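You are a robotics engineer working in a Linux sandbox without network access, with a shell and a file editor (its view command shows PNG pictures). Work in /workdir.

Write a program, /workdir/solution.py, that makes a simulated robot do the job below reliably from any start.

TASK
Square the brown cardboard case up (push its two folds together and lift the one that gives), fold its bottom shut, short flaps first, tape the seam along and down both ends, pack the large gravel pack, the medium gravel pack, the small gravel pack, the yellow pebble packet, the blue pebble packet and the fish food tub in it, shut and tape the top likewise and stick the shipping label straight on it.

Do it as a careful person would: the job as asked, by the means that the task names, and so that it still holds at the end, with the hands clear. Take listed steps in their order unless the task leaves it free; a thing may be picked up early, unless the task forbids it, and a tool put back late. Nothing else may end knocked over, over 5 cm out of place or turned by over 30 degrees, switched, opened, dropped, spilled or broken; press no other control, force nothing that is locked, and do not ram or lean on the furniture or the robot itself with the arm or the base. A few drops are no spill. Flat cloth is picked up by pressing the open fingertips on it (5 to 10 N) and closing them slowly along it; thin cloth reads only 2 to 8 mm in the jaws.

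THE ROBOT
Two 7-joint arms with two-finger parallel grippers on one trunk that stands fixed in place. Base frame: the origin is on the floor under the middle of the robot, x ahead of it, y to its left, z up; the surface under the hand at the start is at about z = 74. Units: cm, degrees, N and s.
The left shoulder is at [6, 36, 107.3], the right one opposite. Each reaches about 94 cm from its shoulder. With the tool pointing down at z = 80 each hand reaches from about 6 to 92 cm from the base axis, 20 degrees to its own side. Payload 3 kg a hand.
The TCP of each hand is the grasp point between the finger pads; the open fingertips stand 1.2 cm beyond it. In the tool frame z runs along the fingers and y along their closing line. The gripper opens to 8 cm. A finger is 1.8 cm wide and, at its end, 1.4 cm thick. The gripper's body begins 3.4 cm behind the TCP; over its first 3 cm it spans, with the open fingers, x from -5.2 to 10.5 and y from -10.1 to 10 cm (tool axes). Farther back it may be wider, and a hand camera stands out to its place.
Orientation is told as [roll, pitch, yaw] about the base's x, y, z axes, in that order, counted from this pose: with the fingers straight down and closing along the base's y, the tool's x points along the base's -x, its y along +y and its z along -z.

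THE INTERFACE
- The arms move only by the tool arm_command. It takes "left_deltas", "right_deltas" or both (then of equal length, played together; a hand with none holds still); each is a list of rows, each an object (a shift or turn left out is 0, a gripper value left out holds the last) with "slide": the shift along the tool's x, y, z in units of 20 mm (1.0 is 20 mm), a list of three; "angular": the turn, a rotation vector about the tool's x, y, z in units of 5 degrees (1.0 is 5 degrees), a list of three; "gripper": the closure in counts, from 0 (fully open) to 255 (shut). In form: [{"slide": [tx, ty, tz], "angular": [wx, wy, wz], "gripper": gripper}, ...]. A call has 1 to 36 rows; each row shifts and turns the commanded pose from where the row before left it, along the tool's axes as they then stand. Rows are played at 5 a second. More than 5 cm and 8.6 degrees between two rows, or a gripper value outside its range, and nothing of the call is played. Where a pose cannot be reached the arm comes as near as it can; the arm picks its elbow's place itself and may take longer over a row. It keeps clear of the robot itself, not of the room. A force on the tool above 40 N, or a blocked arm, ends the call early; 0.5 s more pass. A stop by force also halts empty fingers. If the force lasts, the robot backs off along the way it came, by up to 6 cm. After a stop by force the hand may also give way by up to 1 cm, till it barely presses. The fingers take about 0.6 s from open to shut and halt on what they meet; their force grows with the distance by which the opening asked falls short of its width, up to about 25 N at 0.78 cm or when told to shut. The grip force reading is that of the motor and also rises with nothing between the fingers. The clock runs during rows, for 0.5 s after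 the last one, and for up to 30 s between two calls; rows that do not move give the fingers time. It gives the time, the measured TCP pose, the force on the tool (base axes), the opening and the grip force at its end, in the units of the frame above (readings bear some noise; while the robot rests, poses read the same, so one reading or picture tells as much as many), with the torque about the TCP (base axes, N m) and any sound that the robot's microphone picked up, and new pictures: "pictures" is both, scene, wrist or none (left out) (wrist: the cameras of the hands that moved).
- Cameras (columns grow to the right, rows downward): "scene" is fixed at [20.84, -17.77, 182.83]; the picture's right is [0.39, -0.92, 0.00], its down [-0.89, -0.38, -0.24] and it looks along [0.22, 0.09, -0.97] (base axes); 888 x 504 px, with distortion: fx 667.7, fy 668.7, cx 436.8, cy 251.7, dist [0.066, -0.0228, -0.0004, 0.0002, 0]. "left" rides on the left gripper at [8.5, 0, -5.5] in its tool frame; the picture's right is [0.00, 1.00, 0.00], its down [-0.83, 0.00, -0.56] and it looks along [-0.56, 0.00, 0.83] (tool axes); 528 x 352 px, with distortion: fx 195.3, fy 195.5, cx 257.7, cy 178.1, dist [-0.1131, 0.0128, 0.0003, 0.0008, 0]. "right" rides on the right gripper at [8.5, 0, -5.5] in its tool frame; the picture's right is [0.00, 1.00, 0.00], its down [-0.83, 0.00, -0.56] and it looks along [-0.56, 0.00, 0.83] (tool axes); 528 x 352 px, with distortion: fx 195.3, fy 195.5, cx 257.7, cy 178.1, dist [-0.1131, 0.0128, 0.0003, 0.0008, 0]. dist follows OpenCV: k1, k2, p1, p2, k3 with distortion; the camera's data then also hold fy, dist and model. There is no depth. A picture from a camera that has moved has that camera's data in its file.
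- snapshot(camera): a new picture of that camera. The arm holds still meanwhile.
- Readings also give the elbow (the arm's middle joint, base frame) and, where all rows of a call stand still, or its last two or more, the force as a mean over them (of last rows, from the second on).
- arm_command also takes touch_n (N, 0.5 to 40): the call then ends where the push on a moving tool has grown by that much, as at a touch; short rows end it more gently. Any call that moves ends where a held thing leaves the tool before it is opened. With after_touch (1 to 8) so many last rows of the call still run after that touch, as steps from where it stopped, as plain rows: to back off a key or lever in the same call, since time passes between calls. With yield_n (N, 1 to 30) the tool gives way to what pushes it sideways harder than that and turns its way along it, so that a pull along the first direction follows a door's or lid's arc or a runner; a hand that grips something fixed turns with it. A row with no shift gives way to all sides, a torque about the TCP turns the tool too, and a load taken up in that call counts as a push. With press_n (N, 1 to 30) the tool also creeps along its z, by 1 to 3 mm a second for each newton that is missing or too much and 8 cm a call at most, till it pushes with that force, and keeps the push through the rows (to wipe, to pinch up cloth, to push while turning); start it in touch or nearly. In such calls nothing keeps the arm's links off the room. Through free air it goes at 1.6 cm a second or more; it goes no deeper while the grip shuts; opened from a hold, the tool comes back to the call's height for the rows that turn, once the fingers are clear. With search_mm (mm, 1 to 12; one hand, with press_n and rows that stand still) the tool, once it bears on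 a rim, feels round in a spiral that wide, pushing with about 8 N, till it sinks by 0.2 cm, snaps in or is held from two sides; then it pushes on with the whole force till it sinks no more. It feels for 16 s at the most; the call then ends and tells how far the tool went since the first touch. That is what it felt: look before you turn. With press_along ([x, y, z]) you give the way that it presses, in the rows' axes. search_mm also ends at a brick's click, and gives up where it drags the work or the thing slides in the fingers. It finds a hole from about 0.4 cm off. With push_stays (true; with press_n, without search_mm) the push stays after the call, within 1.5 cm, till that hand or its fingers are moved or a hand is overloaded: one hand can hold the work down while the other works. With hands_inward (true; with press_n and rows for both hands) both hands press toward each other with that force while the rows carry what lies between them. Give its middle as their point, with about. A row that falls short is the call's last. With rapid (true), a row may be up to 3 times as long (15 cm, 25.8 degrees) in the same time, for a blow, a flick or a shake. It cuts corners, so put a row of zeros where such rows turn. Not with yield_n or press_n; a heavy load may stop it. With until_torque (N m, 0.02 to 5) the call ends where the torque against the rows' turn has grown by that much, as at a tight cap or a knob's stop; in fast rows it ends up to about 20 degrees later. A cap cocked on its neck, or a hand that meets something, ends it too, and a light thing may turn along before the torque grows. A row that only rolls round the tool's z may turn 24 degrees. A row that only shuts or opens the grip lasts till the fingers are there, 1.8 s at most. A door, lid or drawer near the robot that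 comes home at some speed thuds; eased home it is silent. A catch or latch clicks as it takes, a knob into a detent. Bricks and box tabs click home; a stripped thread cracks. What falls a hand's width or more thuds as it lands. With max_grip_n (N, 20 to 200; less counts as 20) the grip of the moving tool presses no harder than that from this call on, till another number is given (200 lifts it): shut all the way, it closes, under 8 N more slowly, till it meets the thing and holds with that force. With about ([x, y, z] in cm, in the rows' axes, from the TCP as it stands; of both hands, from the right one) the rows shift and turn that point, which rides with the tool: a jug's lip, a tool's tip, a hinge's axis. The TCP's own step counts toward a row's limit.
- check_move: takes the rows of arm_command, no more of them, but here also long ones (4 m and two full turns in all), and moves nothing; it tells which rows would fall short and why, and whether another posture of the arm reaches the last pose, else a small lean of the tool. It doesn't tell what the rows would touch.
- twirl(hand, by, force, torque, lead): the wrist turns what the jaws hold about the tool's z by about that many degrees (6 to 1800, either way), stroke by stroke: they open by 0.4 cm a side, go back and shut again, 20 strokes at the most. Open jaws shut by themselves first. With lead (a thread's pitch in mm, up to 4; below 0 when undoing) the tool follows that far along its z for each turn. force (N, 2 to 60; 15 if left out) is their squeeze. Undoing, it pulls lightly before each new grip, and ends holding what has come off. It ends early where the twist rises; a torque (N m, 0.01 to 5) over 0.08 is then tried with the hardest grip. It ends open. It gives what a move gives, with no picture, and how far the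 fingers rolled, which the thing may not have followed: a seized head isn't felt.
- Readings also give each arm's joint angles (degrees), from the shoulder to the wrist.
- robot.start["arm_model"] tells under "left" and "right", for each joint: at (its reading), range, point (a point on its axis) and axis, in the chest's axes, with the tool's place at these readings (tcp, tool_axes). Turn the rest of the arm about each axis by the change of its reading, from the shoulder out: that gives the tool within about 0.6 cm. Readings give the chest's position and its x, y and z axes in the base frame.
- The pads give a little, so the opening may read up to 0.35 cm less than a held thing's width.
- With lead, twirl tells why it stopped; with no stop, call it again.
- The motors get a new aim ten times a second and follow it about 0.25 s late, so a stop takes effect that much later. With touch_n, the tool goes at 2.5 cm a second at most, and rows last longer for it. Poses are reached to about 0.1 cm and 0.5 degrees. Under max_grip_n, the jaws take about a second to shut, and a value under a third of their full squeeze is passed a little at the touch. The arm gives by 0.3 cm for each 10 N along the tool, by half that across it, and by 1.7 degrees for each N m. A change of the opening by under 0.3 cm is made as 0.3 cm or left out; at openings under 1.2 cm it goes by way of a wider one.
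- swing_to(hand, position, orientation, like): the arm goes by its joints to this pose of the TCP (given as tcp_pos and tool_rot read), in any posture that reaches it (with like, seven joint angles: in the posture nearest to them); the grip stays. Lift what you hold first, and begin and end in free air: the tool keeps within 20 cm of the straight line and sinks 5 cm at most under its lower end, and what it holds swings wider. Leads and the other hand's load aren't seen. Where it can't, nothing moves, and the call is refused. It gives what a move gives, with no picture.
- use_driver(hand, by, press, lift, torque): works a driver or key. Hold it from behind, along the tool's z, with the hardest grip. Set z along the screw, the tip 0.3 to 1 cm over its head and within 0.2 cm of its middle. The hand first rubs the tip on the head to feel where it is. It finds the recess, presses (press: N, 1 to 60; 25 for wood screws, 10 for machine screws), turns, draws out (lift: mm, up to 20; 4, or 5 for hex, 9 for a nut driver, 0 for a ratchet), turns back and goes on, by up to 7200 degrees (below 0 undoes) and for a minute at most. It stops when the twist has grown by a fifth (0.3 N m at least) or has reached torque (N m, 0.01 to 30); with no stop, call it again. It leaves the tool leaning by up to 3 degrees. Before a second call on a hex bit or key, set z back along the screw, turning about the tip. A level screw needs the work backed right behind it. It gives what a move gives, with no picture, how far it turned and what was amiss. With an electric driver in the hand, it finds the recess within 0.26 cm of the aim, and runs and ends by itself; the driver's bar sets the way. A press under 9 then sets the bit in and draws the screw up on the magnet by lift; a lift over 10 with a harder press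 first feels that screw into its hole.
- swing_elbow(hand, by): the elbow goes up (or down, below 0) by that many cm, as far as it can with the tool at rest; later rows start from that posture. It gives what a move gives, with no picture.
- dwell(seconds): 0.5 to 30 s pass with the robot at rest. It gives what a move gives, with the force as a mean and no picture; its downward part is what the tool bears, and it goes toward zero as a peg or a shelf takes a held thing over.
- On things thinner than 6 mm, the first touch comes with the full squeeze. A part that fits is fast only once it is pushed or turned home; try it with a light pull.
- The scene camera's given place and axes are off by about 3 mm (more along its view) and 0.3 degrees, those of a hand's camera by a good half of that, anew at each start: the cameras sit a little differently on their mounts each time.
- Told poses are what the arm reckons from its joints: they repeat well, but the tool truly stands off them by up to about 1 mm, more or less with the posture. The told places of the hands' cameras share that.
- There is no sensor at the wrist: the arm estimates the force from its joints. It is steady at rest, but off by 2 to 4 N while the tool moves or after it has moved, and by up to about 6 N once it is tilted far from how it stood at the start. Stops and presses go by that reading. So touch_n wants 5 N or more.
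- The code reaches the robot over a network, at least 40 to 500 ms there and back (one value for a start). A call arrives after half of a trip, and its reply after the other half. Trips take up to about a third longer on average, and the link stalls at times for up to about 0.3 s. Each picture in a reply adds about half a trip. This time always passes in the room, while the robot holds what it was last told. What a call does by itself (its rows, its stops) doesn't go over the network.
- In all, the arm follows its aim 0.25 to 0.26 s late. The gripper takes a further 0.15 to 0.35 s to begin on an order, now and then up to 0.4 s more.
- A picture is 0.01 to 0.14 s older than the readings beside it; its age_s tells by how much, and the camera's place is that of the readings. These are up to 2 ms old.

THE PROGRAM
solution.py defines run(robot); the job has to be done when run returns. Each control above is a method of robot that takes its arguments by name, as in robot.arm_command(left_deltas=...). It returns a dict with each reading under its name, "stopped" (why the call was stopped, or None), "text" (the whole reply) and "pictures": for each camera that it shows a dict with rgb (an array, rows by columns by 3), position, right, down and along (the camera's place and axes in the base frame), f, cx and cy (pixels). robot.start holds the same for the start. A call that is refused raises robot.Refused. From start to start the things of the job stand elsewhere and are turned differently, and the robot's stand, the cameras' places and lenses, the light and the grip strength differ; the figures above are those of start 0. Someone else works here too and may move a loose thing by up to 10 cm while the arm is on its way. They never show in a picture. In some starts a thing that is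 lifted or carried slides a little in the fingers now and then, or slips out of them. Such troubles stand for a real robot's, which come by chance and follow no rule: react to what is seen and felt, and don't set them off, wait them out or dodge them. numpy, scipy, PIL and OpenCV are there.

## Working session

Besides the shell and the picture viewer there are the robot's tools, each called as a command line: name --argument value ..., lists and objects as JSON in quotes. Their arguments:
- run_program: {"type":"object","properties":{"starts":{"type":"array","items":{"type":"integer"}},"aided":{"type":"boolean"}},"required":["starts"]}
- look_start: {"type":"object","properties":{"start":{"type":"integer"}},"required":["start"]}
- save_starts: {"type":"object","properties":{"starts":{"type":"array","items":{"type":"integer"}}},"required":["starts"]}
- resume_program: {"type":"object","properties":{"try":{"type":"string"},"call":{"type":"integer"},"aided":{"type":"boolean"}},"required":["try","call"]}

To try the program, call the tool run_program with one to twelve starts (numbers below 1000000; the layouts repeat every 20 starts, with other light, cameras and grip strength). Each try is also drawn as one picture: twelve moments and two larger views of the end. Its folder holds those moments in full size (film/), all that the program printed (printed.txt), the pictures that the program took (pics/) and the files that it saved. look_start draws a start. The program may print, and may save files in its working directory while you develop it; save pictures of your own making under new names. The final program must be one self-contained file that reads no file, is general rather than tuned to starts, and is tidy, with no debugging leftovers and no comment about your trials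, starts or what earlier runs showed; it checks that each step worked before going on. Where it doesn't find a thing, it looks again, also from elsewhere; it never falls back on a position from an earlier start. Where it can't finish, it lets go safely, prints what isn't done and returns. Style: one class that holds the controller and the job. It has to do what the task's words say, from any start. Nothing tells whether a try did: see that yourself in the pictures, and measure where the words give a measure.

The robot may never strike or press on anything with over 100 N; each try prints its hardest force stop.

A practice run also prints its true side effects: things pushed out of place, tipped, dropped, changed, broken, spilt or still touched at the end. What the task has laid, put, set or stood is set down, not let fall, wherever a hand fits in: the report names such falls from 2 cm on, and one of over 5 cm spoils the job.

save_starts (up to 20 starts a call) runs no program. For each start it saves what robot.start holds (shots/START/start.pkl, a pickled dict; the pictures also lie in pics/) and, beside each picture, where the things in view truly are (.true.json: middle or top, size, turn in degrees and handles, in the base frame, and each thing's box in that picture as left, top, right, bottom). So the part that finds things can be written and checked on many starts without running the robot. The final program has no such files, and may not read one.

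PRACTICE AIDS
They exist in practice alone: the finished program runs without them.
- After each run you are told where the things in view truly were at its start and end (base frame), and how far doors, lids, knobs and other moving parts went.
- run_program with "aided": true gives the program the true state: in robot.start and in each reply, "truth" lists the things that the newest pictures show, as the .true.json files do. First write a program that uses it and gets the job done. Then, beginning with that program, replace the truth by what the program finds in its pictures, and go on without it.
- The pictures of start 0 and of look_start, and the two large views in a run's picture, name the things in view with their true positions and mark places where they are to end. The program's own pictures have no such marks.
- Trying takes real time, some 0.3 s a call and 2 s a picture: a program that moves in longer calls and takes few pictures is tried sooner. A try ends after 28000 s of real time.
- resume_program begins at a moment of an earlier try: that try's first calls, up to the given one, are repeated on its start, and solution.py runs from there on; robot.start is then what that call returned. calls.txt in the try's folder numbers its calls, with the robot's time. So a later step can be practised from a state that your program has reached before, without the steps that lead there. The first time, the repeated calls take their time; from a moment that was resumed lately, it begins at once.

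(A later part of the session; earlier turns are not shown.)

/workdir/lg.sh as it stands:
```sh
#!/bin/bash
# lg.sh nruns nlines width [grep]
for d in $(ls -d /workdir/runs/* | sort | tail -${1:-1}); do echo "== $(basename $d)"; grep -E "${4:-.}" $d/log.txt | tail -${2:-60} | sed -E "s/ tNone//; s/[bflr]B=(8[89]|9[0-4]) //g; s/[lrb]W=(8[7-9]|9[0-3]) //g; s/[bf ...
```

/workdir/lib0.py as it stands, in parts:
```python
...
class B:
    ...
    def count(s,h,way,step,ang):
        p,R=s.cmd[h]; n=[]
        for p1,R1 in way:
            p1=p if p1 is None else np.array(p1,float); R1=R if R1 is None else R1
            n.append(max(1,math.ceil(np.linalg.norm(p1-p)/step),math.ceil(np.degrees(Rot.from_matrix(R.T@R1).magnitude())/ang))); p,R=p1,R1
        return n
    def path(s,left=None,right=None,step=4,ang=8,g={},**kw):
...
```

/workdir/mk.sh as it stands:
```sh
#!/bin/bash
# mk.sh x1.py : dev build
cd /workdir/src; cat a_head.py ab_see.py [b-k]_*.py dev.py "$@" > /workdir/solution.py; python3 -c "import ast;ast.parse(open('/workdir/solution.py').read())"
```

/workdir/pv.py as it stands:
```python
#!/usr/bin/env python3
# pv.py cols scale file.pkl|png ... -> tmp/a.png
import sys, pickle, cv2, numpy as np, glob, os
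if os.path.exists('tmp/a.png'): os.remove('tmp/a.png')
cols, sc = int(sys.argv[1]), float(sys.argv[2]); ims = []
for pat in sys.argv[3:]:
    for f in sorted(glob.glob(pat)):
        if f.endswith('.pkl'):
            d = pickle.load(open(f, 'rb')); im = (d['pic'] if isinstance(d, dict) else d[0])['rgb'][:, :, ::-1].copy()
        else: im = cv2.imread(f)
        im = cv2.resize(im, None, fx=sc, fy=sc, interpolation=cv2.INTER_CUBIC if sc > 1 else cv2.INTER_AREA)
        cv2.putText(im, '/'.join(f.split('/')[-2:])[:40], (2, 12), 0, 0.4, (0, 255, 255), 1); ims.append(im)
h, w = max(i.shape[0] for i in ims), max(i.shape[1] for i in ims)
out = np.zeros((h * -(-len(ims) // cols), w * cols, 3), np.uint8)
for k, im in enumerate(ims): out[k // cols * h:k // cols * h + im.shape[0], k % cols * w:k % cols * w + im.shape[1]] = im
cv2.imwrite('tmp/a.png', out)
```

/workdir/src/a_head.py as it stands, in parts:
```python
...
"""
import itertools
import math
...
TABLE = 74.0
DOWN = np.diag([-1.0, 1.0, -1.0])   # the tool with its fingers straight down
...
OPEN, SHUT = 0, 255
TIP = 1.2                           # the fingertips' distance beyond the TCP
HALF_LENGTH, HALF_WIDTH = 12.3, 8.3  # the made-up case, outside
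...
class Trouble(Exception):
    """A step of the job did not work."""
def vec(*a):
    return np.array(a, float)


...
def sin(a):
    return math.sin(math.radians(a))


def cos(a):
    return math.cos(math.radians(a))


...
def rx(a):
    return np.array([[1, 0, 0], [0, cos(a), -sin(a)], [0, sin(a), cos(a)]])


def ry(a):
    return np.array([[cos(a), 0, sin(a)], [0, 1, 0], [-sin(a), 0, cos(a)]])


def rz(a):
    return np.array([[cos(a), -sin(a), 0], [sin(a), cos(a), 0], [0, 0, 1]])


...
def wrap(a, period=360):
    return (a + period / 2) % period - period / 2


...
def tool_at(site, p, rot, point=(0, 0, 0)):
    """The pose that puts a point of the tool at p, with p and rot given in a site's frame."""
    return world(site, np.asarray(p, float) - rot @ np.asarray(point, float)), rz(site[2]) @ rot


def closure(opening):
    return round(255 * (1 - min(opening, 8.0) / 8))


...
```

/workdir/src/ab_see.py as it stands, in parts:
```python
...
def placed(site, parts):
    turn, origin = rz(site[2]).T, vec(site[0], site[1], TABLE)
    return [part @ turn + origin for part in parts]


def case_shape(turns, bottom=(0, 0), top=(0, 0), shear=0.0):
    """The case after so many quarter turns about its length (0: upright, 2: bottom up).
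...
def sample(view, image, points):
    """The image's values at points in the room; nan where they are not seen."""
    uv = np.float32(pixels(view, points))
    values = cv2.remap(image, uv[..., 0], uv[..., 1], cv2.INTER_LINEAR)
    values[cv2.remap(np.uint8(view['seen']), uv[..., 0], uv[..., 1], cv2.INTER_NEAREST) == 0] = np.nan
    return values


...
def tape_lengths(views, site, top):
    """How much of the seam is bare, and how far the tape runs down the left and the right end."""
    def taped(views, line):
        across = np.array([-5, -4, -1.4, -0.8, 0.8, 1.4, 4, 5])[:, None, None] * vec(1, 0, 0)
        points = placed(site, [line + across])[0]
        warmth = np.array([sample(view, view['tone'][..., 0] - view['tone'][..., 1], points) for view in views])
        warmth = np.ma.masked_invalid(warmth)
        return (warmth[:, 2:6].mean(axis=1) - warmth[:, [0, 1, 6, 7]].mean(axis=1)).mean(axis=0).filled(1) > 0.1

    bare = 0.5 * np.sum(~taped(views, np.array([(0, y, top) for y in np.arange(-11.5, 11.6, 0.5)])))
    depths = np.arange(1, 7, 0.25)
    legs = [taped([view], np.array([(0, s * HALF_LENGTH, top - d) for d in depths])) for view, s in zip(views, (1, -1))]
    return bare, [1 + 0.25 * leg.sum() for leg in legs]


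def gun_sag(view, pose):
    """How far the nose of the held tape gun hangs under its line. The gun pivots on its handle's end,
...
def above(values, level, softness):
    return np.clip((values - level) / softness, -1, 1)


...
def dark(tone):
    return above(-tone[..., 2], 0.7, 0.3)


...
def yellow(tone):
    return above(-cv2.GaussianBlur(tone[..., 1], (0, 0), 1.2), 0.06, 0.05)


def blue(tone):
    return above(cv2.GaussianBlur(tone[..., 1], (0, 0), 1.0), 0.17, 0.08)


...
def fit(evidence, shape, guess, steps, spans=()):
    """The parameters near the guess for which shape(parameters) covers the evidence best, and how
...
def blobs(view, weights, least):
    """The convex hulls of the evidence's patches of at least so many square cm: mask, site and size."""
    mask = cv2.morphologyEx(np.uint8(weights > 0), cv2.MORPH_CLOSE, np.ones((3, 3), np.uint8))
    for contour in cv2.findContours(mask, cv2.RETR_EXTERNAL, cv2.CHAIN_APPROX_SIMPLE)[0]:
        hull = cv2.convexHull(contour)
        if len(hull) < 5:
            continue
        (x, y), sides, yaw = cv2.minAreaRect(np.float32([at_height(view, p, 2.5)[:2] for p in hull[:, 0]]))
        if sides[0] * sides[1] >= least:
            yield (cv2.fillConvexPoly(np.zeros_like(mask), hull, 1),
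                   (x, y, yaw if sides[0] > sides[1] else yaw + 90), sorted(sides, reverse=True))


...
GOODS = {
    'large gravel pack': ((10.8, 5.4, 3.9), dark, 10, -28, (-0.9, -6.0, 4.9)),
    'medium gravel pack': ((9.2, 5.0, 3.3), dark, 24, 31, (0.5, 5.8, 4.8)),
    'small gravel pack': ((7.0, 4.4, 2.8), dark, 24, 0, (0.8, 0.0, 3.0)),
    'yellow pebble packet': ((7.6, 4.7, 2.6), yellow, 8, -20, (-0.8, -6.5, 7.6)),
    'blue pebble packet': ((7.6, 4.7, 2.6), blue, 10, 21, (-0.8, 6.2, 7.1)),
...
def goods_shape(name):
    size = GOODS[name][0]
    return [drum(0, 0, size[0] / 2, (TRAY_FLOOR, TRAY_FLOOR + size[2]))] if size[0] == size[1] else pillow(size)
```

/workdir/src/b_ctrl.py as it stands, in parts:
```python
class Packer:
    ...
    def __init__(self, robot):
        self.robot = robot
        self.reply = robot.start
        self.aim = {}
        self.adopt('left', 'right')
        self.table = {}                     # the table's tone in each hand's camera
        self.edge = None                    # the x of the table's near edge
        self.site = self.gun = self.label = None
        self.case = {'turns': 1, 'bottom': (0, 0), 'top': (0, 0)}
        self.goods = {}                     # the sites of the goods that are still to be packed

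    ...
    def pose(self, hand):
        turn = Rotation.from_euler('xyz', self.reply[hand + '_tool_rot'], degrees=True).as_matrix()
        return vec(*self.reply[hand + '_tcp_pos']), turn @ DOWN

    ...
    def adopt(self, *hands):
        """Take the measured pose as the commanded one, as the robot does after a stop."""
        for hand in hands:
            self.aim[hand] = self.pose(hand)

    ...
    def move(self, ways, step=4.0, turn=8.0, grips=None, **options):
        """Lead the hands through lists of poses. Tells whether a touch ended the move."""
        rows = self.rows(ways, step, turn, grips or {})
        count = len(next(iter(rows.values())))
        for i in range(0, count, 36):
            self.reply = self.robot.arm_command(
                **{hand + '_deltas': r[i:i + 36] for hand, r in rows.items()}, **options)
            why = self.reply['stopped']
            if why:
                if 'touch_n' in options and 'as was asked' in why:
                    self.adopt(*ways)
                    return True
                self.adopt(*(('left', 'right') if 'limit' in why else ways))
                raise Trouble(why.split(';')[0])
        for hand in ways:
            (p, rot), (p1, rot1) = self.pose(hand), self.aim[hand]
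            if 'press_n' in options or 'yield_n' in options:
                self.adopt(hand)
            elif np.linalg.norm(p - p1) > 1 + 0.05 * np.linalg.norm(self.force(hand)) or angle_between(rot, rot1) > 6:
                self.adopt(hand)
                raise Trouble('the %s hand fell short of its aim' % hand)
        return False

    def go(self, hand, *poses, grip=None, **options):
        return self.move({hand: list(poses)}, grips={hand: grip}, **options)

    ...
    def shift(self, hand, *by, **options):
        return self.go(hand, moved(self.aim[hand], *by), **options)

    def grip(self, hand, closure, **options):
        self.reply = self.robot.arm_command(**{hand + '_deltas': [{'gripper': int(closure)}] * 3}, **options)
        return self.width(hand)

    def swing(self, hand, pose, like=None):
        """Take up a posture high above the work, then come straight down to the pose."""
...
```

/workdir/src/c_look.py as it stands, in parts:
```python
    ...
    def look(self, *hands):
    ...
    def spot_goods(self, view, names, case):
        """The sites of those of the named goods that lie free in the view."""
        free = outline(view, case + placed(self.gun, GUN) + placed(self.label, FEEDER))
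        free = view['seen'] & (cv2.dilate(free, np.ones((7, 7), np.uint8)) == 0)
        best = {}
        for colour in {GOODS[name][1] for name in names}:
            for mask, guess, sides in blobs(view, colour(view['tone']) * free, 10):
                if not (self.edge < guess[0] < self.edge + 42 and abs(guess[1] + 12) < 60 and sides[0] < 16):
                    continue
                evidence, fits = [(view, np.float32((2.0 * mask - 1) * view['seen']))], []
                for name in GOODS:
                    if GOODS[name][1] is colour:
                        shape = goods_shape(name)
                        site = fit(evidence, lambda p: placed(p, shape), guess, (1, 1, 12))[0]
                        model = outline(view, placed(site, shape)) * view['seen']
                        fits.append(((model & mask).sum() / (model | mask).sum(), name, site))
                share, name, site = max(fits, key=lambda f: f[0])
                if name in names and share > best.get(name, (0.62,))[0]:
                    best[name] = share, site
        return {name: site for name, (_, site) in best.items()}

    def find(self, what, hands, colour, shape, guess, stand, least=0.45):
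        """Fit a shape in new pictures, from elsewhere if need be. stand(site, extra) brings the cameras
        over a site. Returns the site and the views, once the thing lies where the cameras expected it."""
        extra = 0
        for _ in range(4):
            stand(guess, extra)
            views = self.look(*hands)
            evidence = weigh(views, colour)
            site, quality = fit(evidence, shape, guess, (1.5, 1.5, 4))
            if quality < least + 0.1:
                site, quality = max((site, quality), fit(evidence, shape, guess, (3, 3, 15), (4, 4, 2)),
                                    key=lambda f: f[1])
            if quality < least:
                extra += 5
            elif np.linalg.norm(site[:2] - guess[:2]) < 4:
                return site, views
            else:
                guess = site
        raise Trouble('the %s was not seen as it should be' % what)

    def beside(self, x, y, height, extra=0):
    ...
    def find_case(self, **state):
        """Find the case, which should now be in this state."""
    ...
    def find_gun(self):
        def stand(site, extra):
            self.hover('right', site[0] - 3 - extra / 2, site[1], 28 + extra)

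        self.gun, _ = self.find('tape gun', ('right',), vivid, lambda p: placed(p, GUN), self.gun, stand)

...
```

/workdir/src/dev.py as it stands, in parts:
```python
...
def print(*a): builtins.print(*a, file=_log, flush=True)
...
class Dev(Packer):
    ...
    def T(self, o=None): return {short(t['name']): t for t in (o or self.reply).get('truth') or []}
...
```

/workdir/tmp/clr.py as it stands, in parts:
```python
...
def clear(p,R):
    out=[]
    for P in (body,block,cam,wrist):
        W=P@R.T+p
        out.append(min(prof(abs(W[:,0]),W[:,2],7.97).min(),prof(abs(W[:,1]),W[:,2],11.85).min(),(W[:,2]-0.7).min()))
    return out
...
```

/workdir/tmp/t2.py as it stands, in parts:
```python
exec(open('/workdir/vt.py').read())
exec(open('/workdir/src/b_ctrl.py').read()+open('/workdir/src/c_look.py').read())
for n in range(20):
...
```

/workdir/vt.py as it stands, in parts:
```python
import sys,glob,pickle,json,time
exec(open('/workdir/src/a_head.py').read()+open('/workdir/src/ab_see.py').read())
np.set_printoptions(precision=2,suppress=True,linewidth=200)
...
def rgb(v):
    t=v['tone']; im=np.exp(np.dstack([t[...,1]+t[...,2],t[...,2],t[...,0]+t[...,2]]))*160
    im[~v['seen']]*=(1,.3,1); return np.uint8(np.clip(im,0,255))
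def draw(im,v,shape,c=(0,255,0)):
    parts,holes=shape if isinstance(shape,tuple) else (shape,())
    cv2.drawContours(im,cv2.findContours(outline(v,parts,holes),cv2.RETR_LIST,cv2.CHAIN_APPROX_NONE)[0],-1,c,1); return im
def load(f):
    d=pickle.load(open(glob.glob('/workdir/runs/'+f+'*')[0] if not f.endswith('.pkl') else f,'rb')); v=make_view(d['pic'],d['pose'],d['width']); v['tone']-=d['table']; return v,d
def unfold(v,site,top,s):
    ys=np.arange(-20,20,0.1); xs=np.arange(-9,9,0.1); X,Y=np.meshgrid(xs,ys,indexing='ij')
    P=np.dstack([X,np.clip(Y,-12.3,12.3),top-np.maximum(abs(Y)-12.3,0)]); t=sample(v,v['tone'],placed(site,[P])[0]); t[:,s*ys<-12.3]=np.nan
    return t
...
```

View /workdir/tmp/a.png

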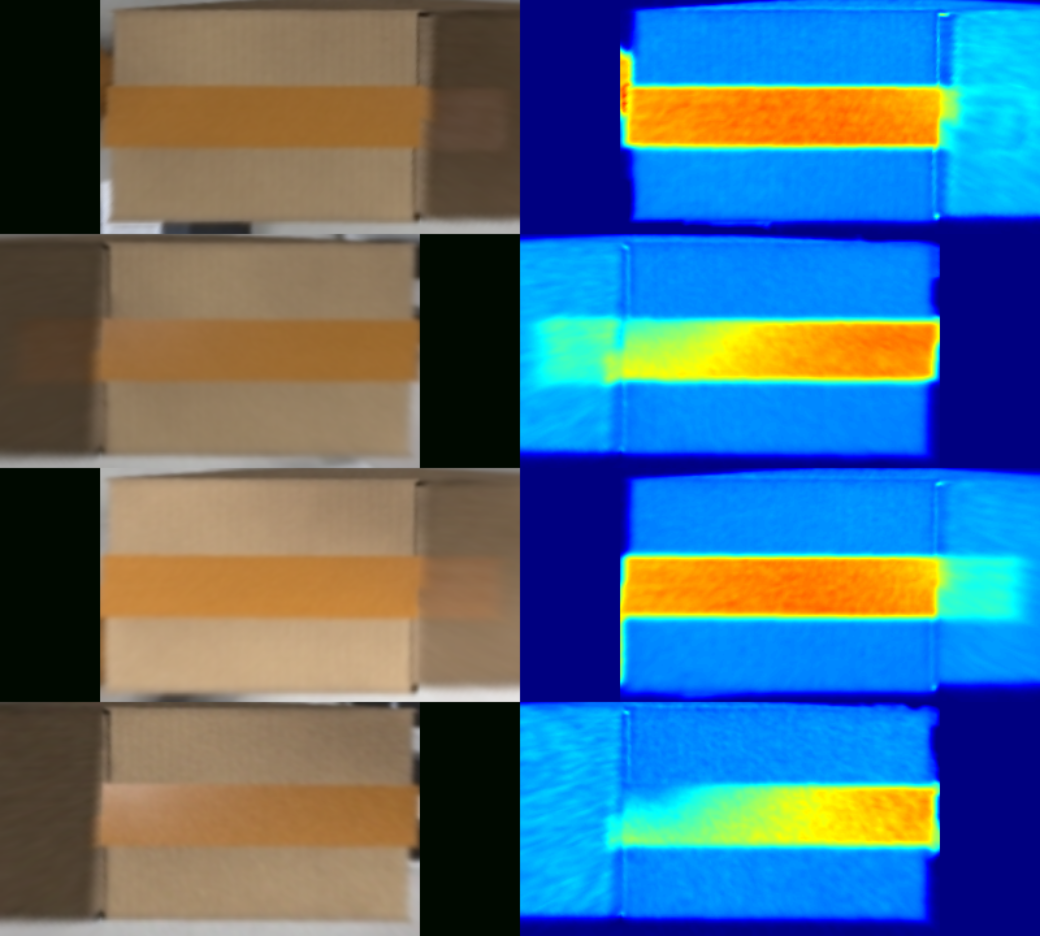

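```bash
cd /workdir && cat > tmp/t5.py <<'E'
import sys; sys.path.insert(0,'/workdir')
from vt import *
for fs,site in ((('071_start15/v12','071_start15/v13'),(45.8,-31,-0.7)),(('072_start5/v02','072_start5/v03'),(52.8,-25.2,0)),(('071_start5/v12','071_start5/v13'),(52.8,-25.2,0))):
    for f,s in zip(fs,(1,-1)):
        v,d=load(f); t=unfold(v,site,18.15,s); t=t[:,323:] if s>0 else t[:,:77][:,::-1]
        c=np.nanmean(t[72:108],0)-np.nanmean(np.vstack([t[40:58],t[122:140]]),0)
        print(f); 
        for k in range(3): print('  ',np.round(100*c[5:75].reshape(-1,5,3).mean(1)[:,k]).astype(int))
E
python3 tmp/t5.py
```

```text
071_start15/v12
   [12  9  7  6  5  5  5  5  5  5  4  3  3  3]
   [-19  -7   0   2   3   5   5   4   3   2   3   3   0  -2]
   [ 4  8  9  9 10 12 13 13 12 11 12 11  4 -2]
071_start15/v13
   [14 13 12 11 11 11 11 11 10 10  8  6  4  1]
   [-20 -15 -11 -10  -9  -9 -11 -12 -11  -9  -7  -4  -2  -1]
   [2 1 2 3 4 4 3 3 3 3 3 1 0 0]
072_start5/v02
   [14 13 12 11 11 10 10 10 10 10  8  5  2  1]
   [-16 -12 -11 -10  -9  -9  -9  -9  -9  -8  -6  -4  -3  -1]
   [0 0 0 2 3 3 3 3 2 2 3 2 1 1]
072_start5/v03
   [ 4  1  1  0 -1  0  0 -1  0  1  1  0  0  0]
   [-6 -1  0 -1  0  1  1  0  0  0 -1 -1 -1 -2]
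   [ 0 -1 -1  0  0  0  2  2  0 -1 -1  0 -2 -3]
071_start5/v12
   [10 11 11 11 11 11 10 10 10 10  8  6  3  2]
   [-10 -12 -11  -9  -8  -8  -8  -8  -9  -8  -6  -4  -2  -1]
   [7 1 1 2 3 3 3 2 3 3 2 1 0 0]
071_start5/v13
   [ 0  0 -1 -2  0  1  1  0  0  0  0  0 -1 -1]
   [-3 -2 -2 -1  0  0 -1 -2 -1 -1  0  1  1  1]
   [ 7  0  1  0 -2 -2 -1 -1  0  0  0  0  0 -1]
```

```bash
cd /workdir && python3 - <<'E'
p='src/ab_see.py'; s=open(p).read()
a=s.index("        warmth = np.array([sample"); b=s.index("    bare = 0.5")
s=s[:a]+"""        tone = np.ma.masked_invalid([sample(view, view['tone'], points) for view in views])
        redder, _, brighter = (tone[:, 2:6].mean(axis=1) - tone[:, [0, 1, 6, 7]].mean(axis=1)).mean(axis=0).filled(1).T
        return (redder > 0.025) & (redder + 0.5 * np.maximum(brighter, 0) > 0.055)

"""+s[b:]
open(p,'w').write(s)

p='src/b_ctrl.py'; s=open(p).read()
s=s.replace("""            why = self.reply['stopped']
            if why:
""","""            self.rips += sum(line.count('rip') for line in self.reply['text'].split('\\n') if line.startswith('heard'))
            why = self.reply['stopped']
            if why:
""")
s=s.replace("""self.adopt(*(('left', 'right') if 'limit' in why else ways))""","""self.adopt('left', 'right')""")
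s=s.replace("""        self.goods = {}  ""","""        self.rips = 0                       # how often tape was heard coming off its roll
        self.goods = {}  """)
s+='''
    def back_out(self, *hands):
        """Open the hands and lift them clear."""
        for hand in hands:
            self.grip(hand, OPEN)
            self.shift(hand, 0, 0, max(2.0, min(14.0, self.ALOFT - self.aim[hand][0][2])), step=2)
            self.adopt(hand)

    @staticmethod
    def retry(step, tries, recover):
        """Do a step; where it fails, recover and do it again."""
        for _ in range(tries - 1):
            try:
                return step()
            except Trouble as trouble:
                print('Trying again: %s.' % trouble)
                recover()
        return step()
'''
open(p,'w').write(s)

p='src/c_look.py'; s=open(p).read()
s=s.replace("""                site, quality = max((site, quality), fit(evidence, shape, guess, (3, 3, 15), (4, 4, 2)),
                                    key=lambda f: f[1])""","""                wider = fit(evidence, shape, guess, (3, 3, 15), (8, 8, 6) if extra else (4, 4, 2))
                site, quality = max((site, quality), wider, key=lambda f: f[1])""")
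s=s.replace("""            else:
                guess = site
        raise""","""            else:
                guess, extra = site, 0
        raise""").replace("for _ in range(4):\n            stand","for _ in range(5):\n            stand")
open(p,'w').write(s)
E
cat > src/g_tape.py <<'E'

    # ---- taping ----

    @staticmethod
    def on_handle(gun, back=0.0, up=0.0):
        """The grasp of the lying tape gun, slanted so that the handle's end bears on the hand."""
        return tool_at(gun, (-3.2, -1.7, 2.9 + up), ry(-21) @ DOWN, (0, 0, back))

    def take_gun(self):
        gun = self.gun
        self.swing('right', self.on_handle(gun, 12, 14), [-35, 0, 0, 125, 0, 55, -45])
        self.go('right', self.on_handle(gun, 12), self.on_handle(gun, 4), grip=OPEN)
        if self.go('right', self.on_handle(gun), step=0.5, touch_n=12):
            raise Trouble('the fingers met the tape gun too early')
        if not 1.7 < self.grip('right', SHUT) < 2.7:
            raise Trouble('the tape gun is not in the fingers')
        self.go('right', self.on_handle(gun, up=3), step=0.7)
        self.go('right', self.on_handle(gun, up=24), step=2)

    def check_gun(self):
        sag = gun_sag(self.look('right')[0], self.pose('right'))
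        if sag is None or abs(sag) > 1.3:
            raise Trouble('the tape gun does not sit right in the fingers')

    def return_gun(self, place):
        self.go('right', self.on_handle(place, up=24), self.on_handle(place, up=10), step=2, turn=5)
        sag = gun_sag(self.look('right')[0], self.pose('right'))
        self.go('right', self.on_handle(place, up=2 + (8 if sag is None else max(sag, 0))), step=1)
        self.go('right', self.on_handle(place, up=-0.3), step=0.4, touch_n=8)
        self.grip('right', closure(4))
        self.go('right', self.on_handle(place, 6), step=1.5, grip=OPEN)
        self.go('right', self.on_handle(place, 12, 14))
        self.gun = place

    def on_seam(self, z):
        """The left hand with one finger over each long flap."""
        return tool_at(self.site, (0, 8, z), rx(-20) @ rz(-90) @ DOWN, (0.9, 0, TIP))

    def hold_seam(self, top):
        self.swing('left', self.on_seam(top + 14), [-45, 15, 0, 100, 0, 60, 45])
        self.go('left', self.on_seam(top + 7), grip=OPEN)
        self.go('left', self.on_seam(top + 0.1), step=0.7)
        self.go('left', self.on_seam(top - 0.5), step=0.2)

    def roller(self, top, y, z, slope):
        """The right hand with the gun's roller at y along the seam and z over it, the handle at this slope."""
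        gun = np.column_stack([(0, cos(slope), -sin(slope)), (0, sin(slope), cos(slope)), (1, 0, 0)])
        return tool_at(self.site, vec(0, y, top + z + 0.25) + gun @ vec(-17.3, 3.35, 0), gun @ ry(-21) @ DOWN)

    def bear_on(self, pose, first, last, step):
        """Go on from pose(first) in small steps until the tape is heard to take. Returns where that was."""
        before = self.rips
        for value in np.arange(first, last, step):
            self.go('right', pose(value), step=0.4, turn=2)
            if self.rips > before:
                return value
        raise Trouble('the tape did not take')

    def tack(self, top):
        """Join the long flaps with a short piece of tape, so that the left hand can let go of them."""
        roller = functools.partial(self.roller, top)
        self.go('right', roller(-16, 6, 55), step=3, turn=6)
        self.check_gun()
        self.go('right', roller(-2, 6, 55), roller(-2, 2.5, 55), step=2)
        z = self.bear_on(lambda z: roller(-2, z, 55), 1.1, -0.3, -0.2)
        self.bear_on(lambda z: roller(-6, z, 55), z - 0.15, -0.5, -0.2)
        self.go('right', roller(-6, 11, 55), step=1)
        self.go('right', roller(-14, 7, 55), step=2)
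        self.shift('left', 0, 0, 8, step=2)

    def run_tape(self, top):
        """Run a strip up the left end, along the seam and down the right end, while the left hand steadies the case."""
        roller, end = functools.partial(self.roller, top), HALF_LENGTH

        def on_edge(z):
            return tool_at(self.site, (-6.3, 8, top + z), rz(-30) @ ry(-55) @ DOWN, (0.9, 0, TIP))

        def corner(angle, radius, slope):
            return roller(end - 0.3 + radius * cos(angle), radius * sin(angle) - 0.3, slope)

        self.go('right', roller(-14, 7, 55), step=3, turn=6)
        self.check_gun()
        self.go('left', on_edge(8), on_edge(1), step=2, grip=SHUT)
        self.go('left', on_edge(-0.9), step=0.2)
        self.go('right', roller(10, 6, 70), roller(15, 2, 82), roller(15, -4.6, 82), step=2, turn=5)
        y = self.bear_on(lambda y: roller(y, -4.6, 82), end, end - 1, -0.4)
        y = self.bear_on(lambda y: roller(y, -3, 79), y, end - 1, -0.4)
        self.go('right', roller(y, -1, 68), step=0.4, turn=2)
        self.go('right', corner(0, 0.7, 62), corner(30, 1, 58), corner(60, 1, 55), corner(90, 0.9, 55), step=0.3, turn=3)
        z = 0.7
        for y in (7, 3, -1, -5, -9):
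            z = self.bear_on(lambda z: roller(y, z, 50), z, -0.3, -0.2)
        self.go('right', roller(-12, z, 50), step=1)
        self.go('right', roller(-end - 1, 1, 40), roller(-end - 2, 0, 25), roller(-end - 2, -1, 12), step=0.7, turn=5)
        y = -end - 1.3
        for z in (-1.2, -3.2, -5):
            y = self.bear_on(lambda y: roller(y, z, 12), y, 0.6 - end, 0.15)
        self.go('right', roller(-end - 3, -5, 20), roller(-17, 3, 45), roller(-17, 8, 55), step=1)
        self.go('left', on_edge(10), step=2)
E
sed -i 's/^import itertools/import functools\nimport itertools/' src/a_head.py
cat > src/x11.py <<'E'
def main(b):
    b.verbose = True
    d = pickle.load(open('/workdir/runs/071_start5/v11_find_right.pkl', 'rb'))
    b.table = {h: pickle.load(open('/workdir/runs/071_start5/v%s.pkl' % n, 'rb'))['table'] for h, n in (('left', '01_survey_left'), ('right', '02_survey_right'))}
    b.site, b.case, b.gun, b.label, b.edge = d['site'], d['case'], d['gun'], d['label'], d['edge']
    b.verbose = False
    b.hold_seam(18.15); b.find_gun(); place = b.gun; b.take_gun(); b.verbose = True
    b.tack(18.15); b.run_tape(18.15); print([k for k in b.reply if not k.startswith(('left', 'right'))])
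    b.return_gun(place); b.verbose = False
    print(tape_lengths(b.find_case(bottom=(90, 90)), b.site, 18.15))
E
./mk.sh x11.py
```

```text
(no output)
```

resume_program --try "071_start5" --call 96 --aided true

```text
start 5: the program ran to its end; ended at 373 s after 65 calls; force stops 0; side effects: none; picture: runs/076_start5/film.png
truly, at the start (base frame, cm): brown cardboard case middle [53.4, -15.6, 74.1], turned -78.0 degrees; large gravel pack middle [45.4, 8.3, 76.3], turned -91.0 degrees; brown cardboard case inside top [49.0, -16.5, 82.3], turned -78.0 degrees; medium gravel pack middle [53.7, 8.4, 76.0], turned -88.0 degrees; small gravel pack middle [62.0, 8.5, 75.8], turned -85.0 degrees; yellow pebble packet middle [45.3, 19.0, 75.7], turned -87.0 degrees; blue pebble packet middle [53.6, 19.1, 75.7], turned -92.0 degrees; fish food tub middle [61.9, 19.2, 76.3], turned -89.0 degrees; shipping label middle [76.5, -50.0, 81.5], turned -90.0 degrees; order tray middle [53.6, 12.9, 74.6], turned -89.0 degrees; brown cardboard case back wall middle [56.5, -31.3, 75.0], turned to 178.0 degrees (shut 90.0, open 0.0); brown cardboard case back top flap middle [65.4, -29.5, 75.0], turned to 0.0 degrees (shut 90.0, open 0.0); brown cardboard case back bottom flap middle [47.7, -33.1, 75.0], turned to 0.0 degrees (shut 90.0, open 0.0); brown cardboard case front top flap middle [62.2, -13.8, 74.1], turned to 0.0 degrees (shut 90.0, open 0.0); brown cardboard case left wall middle [52.6, -11.7, 74.8], turned to 2.0 degrees (shut 90.0, open 0.0); brown cardboard case left top flap middle [61.1, -10.0, 74.8], turned to 0.0 degrees (shut 90.0, open 0.0)
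truly, at the end (base frame, cm): brown cardboard case middle [44.6, -24.9, 87.0], turned -90.0 degrees; large gravel pack middle [45.4, 8.3, 76.3], turned -91.0 degrees; brown cardboard case inside top [52.8, -24.8, 91.5], turned -90.0 degrees; medium gravel pack middle [53.7, 8.4, 76.0], turned -88.0 degrees; small gravel pack middle [62.0, 8.5, 75.8], turned -85.0 degrees; yellow pebble packet middle [45.3, 19.0, 75.7], turned -87.0 degrees; blue pebble packet middle [53.6, 19.1, 75.7], turned -92.0 degrees; fish food tub middle [61.9, 19.2, 76.3], turned -89.0 degrees; shipping label middle [76.5, -50.0, 81.5], turned -90.0 degrees; brown cardboard case left bottom flap middle [52.7, -16.9, 91.7], turned to 90.4 degrees (shut 90.0, open 0.0); brown cardboard case right bottom flap middle [52.9, -33.1, 91.7], turned to 90.2 degrees (shut 90.0, open 0.0); brown cardboard case left wall middle [52.8, -12.8, 87.0], turned to 89.1 degrees (shut 90.0, open 0.0); brown cardboard case right wall middle [52.8, -37.1, 87.0], turned to 89.1 degrees (shut 90.0, open 0.0); brown cardboard case front bottom flap middle [48.7, -24.8, 92.0], turned to 90.3 degrees (shut 90.0, open 0.0); brown cardboard case back bottom flap middle [56.9, -25.1, 92.0], turned to 90.0 degrees (shut 90.0, open 0.0); brown cardboard case left top flap middle [52.8, -12.8, 78.3], turned to 0.0 degrees (shut 90.0, open 0.0)
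truly, parts that move: brown cardboard case back wall turns from 90 (shut) to 0 (open) degrees: 178 at the start, 90.9 to 178 on the way, 90.9 at the end; brown cardboard case back top flap turns from 90 (shut) to 0 (open) degrees: 0 at the start, 0 to 0 on the way, 0 at the end; brown cardboard case back bottom flap turns from 90 (shut) to 0 (open) degrees: 0 at the start, 0 to 90.1 on the way, 90 at the end; brown cardboard case front top flap turns from 90 (shut) to 0 (open) degrees: 0 at the start, 0 to 1.5 on the way, 1.5 at the end; brown cardboard case left wall turns from 90 (shut) to 0 (open) degrees: 2 at the start, 2 to 89.1 on the way, 89.1 at the end; brown cardboard case left top flap turns from 90 (shut) to 0 (open) degrees: 0 at the start, 0 to 0.1 on the way, 0 at the end; brown cardboard case right bottom flap turns from 90 (shut) to 0 (open) degrees: 90.2 at the start, 90.2 to 90.2 on the way, 90.2 at the end; brown cardboard case left bottom flap turns from 90 (shut) to 0 (open) degrees: 90.4 at the start, 90.4 to 90.4 on the way, 90.4 at the end
```

```bash
cd /workdir && ./lg.sh 1 100 200
```

```text
== 076_start5
t247 tape gun(63.9 -64.1 -1.5) err(nan nan nan) q0.60 
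tack:868 R(53.1 -48.4 114.6) F(-1 -1 -5) w2.18 gun(3.3 1.7 0.0)t88 
tack:870 R(52.9 -34.4 111.1) F(0 0 -5) w2.18 gun(3.3 1.7 0.0)t88 
bear_on:860 R(52.9 -34.4 109.7) F(-1 0 -5) w2.18 gun(3.3 1.7 0.0)t88 
bear_on:860 R(52.9 -34.4 109.6) F(0 -1 -4) w2.18 gun(3.3 1.7 0.0)t88 
bear_on:860 R(53.0 -34.4 109.4) F(0 -2 2) w2.18 gun(3.3 1.8 -0.0)t88  heard: rip
bear_on:860 R(53.0 -38.3 109.3) F(0 1 3) w2.18 gun(3.3 1.8 0.0)t88  heard: rip, rip
tack:873 R(53.0 -38.5 119.5) F(0 -1 -6) w2.18 gun(3.3 1.8 0.1)t88  heard: snap
tack:874 R(53.1 -46.4 115.5) F(0 0 -6) w2.18 gun(3.3 1.8 0.0)t88 
tack:875 L(52.7 -17.7 101.0) F(-1 0 -3) gun(3.3 1.8 0.0)t88 
run_tape:887 R(53.1 -46.5 115.5) F(0 -1 -5) w2.18 gun(3.3 1.7 0.0)t88 
run_tape:889 L(45.9 -17.1 94.6) F(-2 1 -2) gun(3.3 1.7 0.0)t88 
run_tape:890 L(46.0 -17.3 93.5) F(-3 2 20) gun(3.3 1.7 0.1)t88 
run_tape:891 R(52.5 -9.3 105.5) F(0 0 -6) w2.18 gun(3.3 1.8 0.1)t88 
bear_on:860 R(52.6 -11.8 105.5) F(-2 6 -6) w2.22 gun(3.3 1.8 0.0)t88  heard: rip
bear_on:860 R(52.6 -12.8 107.1) F(0 6 -5) w2.22 gun(3.3 1.9 0.1)t87  heard: rip
run_tape:894 R(52.6 -16.1 108.8) F(0 5 -5) w2.22 gun(3.3 1.8 0.0)t87  heard: rip
run_tape:895 R(52.8 -20.4 109.3) F(-1 2 -2) w2.18 gun(3.4 1.7 0.1)t88  heard: rip
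bear_on:860 R(52.8 -26.8 108.7) F(-2 0 0) w2.18 gun(3.4 1.8 0.1)t88  heard: rip, rip
bear_on:860 R(52.8 -30.8 108.7) F(0 0 1) w2.18 gun(3.4 1.8 0.0)t88  heard: rip, rip
bear_on:860 R(52.8 -34.8 108.7) F(-1 0 2) w2.18 gun(3.4 1.8 0.1)t88  heard: rip, rip
bear_on:860 R(52.9 -38.9 108.7) F(-2 1 3) w2.18 gun(3.4 1.8 0.1)t88  heard: rip
bear_on:860 R(52.8 -42.9 108.6) F(1 1 1) w2.18 gun(3.3 1.8 0.1)t88  heard: rip, rip
run_tape:899 R(52.9 -45.9 108.6) F(0 1 3) w2.18 gun(3.4 1.8 0.1)t88  heard: rip
run_tape:900 R(52.9 -55.8 98.2) F(-1 -1 -5) w2.18 gun(3.4 1.8 0.1)t90 
bear_on:860 R(53.0 -55.1 98.0) F(-1 -1 -6) w2.18 gun(3.4 1.7 0.1)t90 
bear_on:860 R(53.0 -55.0 98.0) F(0 -3 -6) w2.18 gun(3.5 1.7 0.1)t90 
bear_on:860 R(53.0 -55.0 98.0) F(-1 -6 -5) w2.18 gun(3.4 1.8 0.0)t90  heard: rip
bear_on:860 R(53.0 -54.9 96.0) F(-1 -5 -4) w2.18 gun(3.4 1.7 0.0)t90  heard: rip
bear_on:860 R(53.0 -54.9 94.2) F(0 -5 -5) w2.18 gun(3.4 1.8 0.1)t90  heard: rip
run_tape:904 R(53.0 -49.5 116.4) F(-2 -1 -6) w2.18 gun(3.5 1.7 0.1)t88  heard: snap
run_tape:905 L(45.9 -17.2 103.5) F(-3 1 -2) gun(3.4 1.7 0.1)t88 
['stopped', 'text', 'clock', 'chest position', 'chest axes', 'truth', 'pictures']
return_gu:832 R(60.4 -65.7 86.7) F(0 1 -4) w2.18 gun(3.3 1.8 0.0)t2 
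return_gu:834 R(60.4 -65.7 79.0) F(1 0 -5) w2.18 gun(3.4 1.8 0.1)t2 
return_gu:835 R(60.4 -65.6 77.0) F(1 1 -4) w2.18 gun(3.4 1.7 0.0)t2 touch
return_gu:836 R(60.3 -65.6 77.0) F(2 1 1) w4.02 
return_gu:837 R(58.6 -65.7 82.5) F(0 1 -1) 
return_gu:838 R(56.4 -65.8 102.0) F(2 1 -2) 
t372 case(52.8 -25.2 0.5) err(0.0 -0.2 0.5) q0.61 rB=90
(np.float64(0.0), [np.float64(6.5), np.float64(6.5)])
```

```bash
cd /workdir && tail -14 runs/071_start15/calls.txt | tr '\n' ';'; ls runs/071_start15/v2*; ./pv.py 3 0.8 'runs/071_start15/v2[01]*' 'runs/071_start15/abort_*.pkl'
```

```text
215 478.4 s snapshot;216 479.9 s arm_command;217 481.4 s swing_to;218 482.2 s arm_command;219 484.0 s arm_command;220 489.4 s swing_to;221 490.6 s arm_command;222 494.4 s arm_command;223 494.5 s snapshot;224 496.8 s arm_command;225 498.7 s arm_command;226 498.9 s snapshot;227 499.1 s snapshot;228 499.3 s snapshot;runs/071_start15/v20_find_goods_left.pkl
```

View /workdir/tmp/a.png

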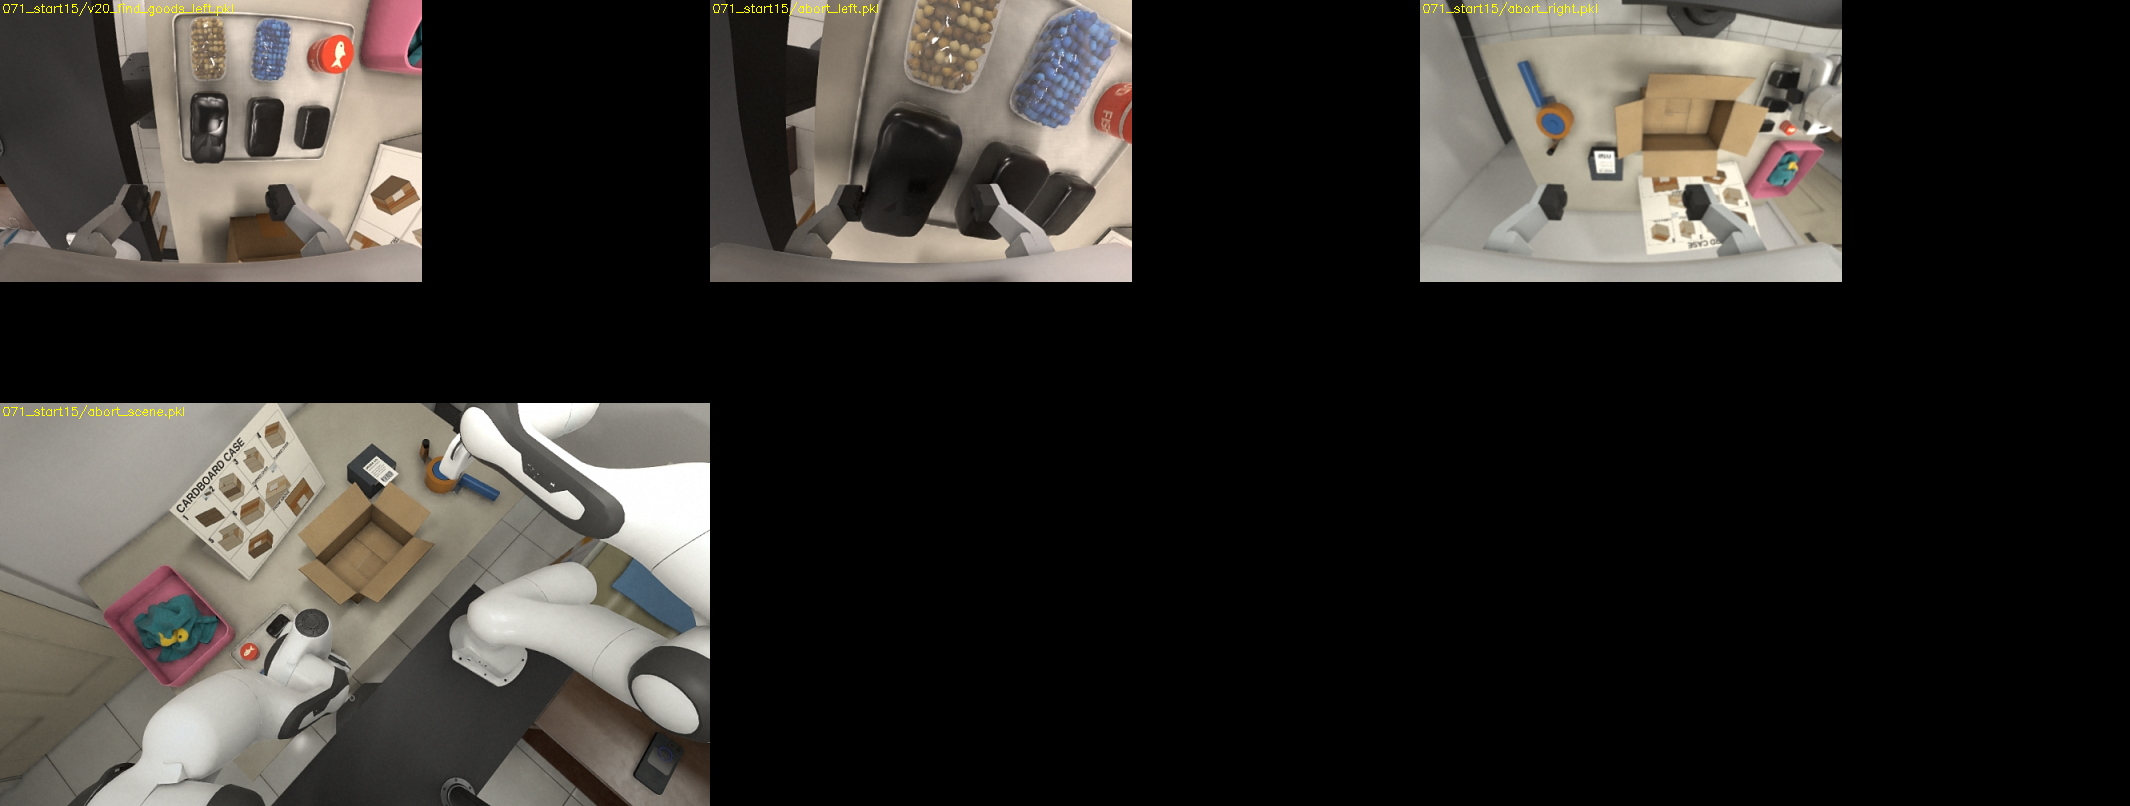

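```bash
cd /workdir && cat > tmp/t6.py <<'E'
import sys; sys.path.insert(0,'/workdir')
from vt import *
exec(open('/workdir/src/b_ctrl.py').read()+open('/workdir/src/c_look.py').read())
def short(n):
    for a in (' gravel pack',' pebble packet','fish food '): n=n.replace(a,'')
    return n
ims=[]
for f in sys.argv[1:]:
  for ff in sorted(glob.glob('/workdir/runs/'+f)):
    v,d=load(ff); b=Packer.__new__(Packer); b.edge=d['edge'] or 24; b.gun=d['gun'] if d['gun'] is not None else (60,-70,0); b.label=d['label'] if d['label'] is not None else (70,-50,0)
    case=placed(d['site'],case_shape(**d['case'])) if d['site'] is not None else []
    t0=time.time(); g=b.spot_goods(v,list(GOODS),case); im=rgb(v); s=''
    for n,site in g.items():
        draw(im,v,placed(site,goods_shape(n))); t=d['truth'].get(short(n))
        if t: e=site-(*t['centre'][:2],t['yaw']); e[2]=wrap(e[2],180); s+=' %s %.1f %.1f %.0f'%(short(n)[:3],*e)
    print(ff[14:32],s,'%.1fs'%(time.time()-t0))
    ev=np.uint8(127+127*np.dstack([blue(v['tone']),yellow(v['tone']),dark(v['tone'])]))
    ims.append(np.hstack([im,ev])[:330,:])
cv2.imwrite('tmp/a.png',np.vstack(ims[:3]))
E
python3 tmp/t6.py '071_start15/v20*' '071_start15/v01*'
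```

```text
071_start15/v20_fi  tub -0.0 0.1 -72 yel -0.0 0.1 -5 blu 0.1 0.2 1 sma 0.1 0.1 1 med 0.1 0.1 2 lar 1.0 0.2 19 0.4s
071_start15/v01_su  tub -0.2 0.1 65 yel 15.5 -78.6 73 blu -0.2 0.1 9 sma -0.2 0.0 6 med -0.1 0.0 0 lar -0.1 0.2 2 0.3s
```

View /workdir/tmp/a.png

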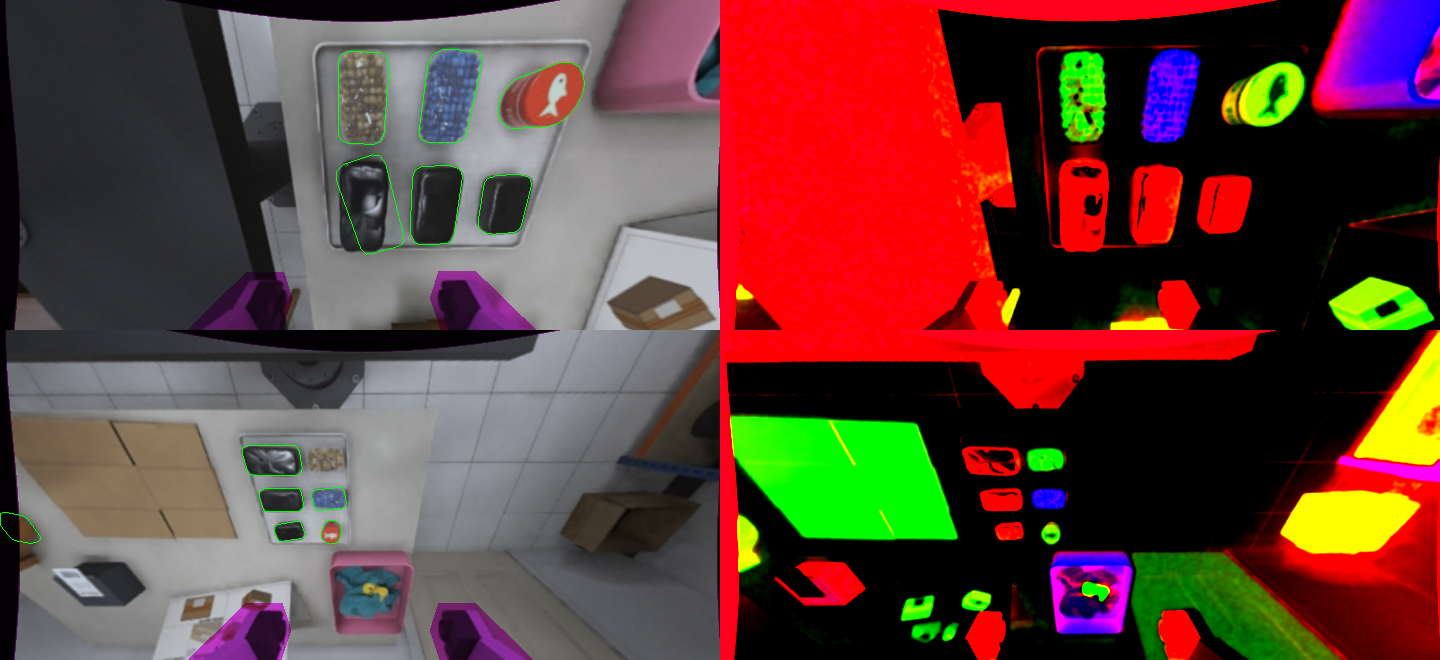

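```bash
cd /workdir && python3 - <<'E'
p='src/ab_see.py'; s=open(p).read()
s=s.replace("""    mask = cv2.morphologyEx(np.uint8(weights > 0), cv2.MORPH_CLOSE, np.ones((3, 3), np.uint8))
""","""    mask, per_cm = np.uint8(weights > 0), 200 / (view['eye'][2] - TABLE)
    for operation, size in ((cv2.MORPH_OPEN, 0.45), (cv2.MORPH_CLOSE, 0.6)):
        brush = cv2.getStructuringElement(cv2.MORPH_ELLIPSE, (2 * int(size * per_cm / 2 + 0.2) + 1,) * 2)
        mask = cv2.morphologyEx(mask, operation, brush)
""")
s=s.replace("""    return above(-cv2.GaussianBlur(tone[..., 1], (0, 0), 1.2), 0.06, 0.05)""","""    tone = cv2.GaussianBlur(tone, (0, 0), 1.2)
    return np.minimum(above(-tone[..., 1], 0.06, 0.05), above(-tone[..., 0], -0.35, 0.05))""")
open(p,'w').write(s)
p='src/c_look.py'; s=open(p).read()
s=s.replace("self.edge + 42 and","self.edge + 38 and")
open(p,'w').write(s)
import pickle, numpy as np
d=pickle.load(open('runs/071_start15/v20_find_goods_left.pkl','rb')); p0=d['pic']; P,R=d['pose']
C0=np.column_stack([p0[k] for k in ('right','down','along')]); Cm=R.T@C0; pm=R.T@(np.array(p0['position'])-P)
p1=pickle.load(open('runs/071_start15/abort_left.pkl','rb'))[0]; R1=np.column_stack([p1[k] for k in ('right','down','along')])@np.linalg.inv(Cm)
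d.update(pic=p1,pose=(np.array(p1['position'])-R1@pm,R1),width=7.2); pickle.dump(d,open('runs/071_start15/v21_close.pkl','wb'))
E
python3 tmp/t6.py '071_start15/v2[01]*' '071_start15/v01*' '07[15]_start*/v01*'
```

```text
071_start15/v20_fi  blu 0.0 0.2 2 sma 0.1 0.1 0 med 0.1 0.1 1 lar 0.1 0.3 0 tub -0.0 0.1 -67 yel -0.0 0.1 -5 0.4s
071_start15/v21_cl  blu -0.1 0.1 -2 sma 1.3 10.9 89 tub 0.6 0.3 70 yel -0.1 0.4 6 0.1s
071_start15/v01_su  blu -0.1 0.1 7 sma -0.2 0.0 6 med -0.0 -0.0 -1 lar -0.1 0.2 2 tub 0.3 -0.1 50 yel 0.0 0.2 5 0.2s
071_start15/v01_su  blu -0.1 0.1 7 sma -0.2 0.0 6 med -0.0 -0.0 -1 lar -0.1 0.2 2 tub 0.3 -0.1 50 yel 0.0 0.2 5 0.3s
071_start5/v01_sur  blu 0.0 -0.1 2 sma 0.2 -0.2 -0 med -0.1 -0.2 -0 lar 0.1 -0.3 2 yel 0.1 -0.2 -0 0.3s
075_start10/v01_su  blu 0.2 -0.0 3 sma -29.3 -59.1 85 med -7.9 -0.4 -4 tub 0.6 0.1 -81 yel 0.4 0.1 -2 0.3s
075_start25/v01_su  blu -0.4 -0.3 1 sma -0.3 -0.3 2 med -0.4 -0.3 -2 lar 0.1 -0.1 1 tub 0.4 -0.4 83 yel -0.1 -0.3 5 0.4s
075_start5/v01_sur  blu 0.2 -0.3 2 sma 0.1 -0.4 5 med -8.0 -0.3 -3 lar -13.3 -58.0 90 yel 0.3 -0.1 -2 0.4s
075_start7/v01_sur  blu 0.4 -0.3 1 sma -27.7 -60.6 85 med 0.1 -0.3 -2 lar 0.1 -0.4 1 tub 0.7 -0.3 -33 yel 0.4 -0.1 -4 0.3s
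```

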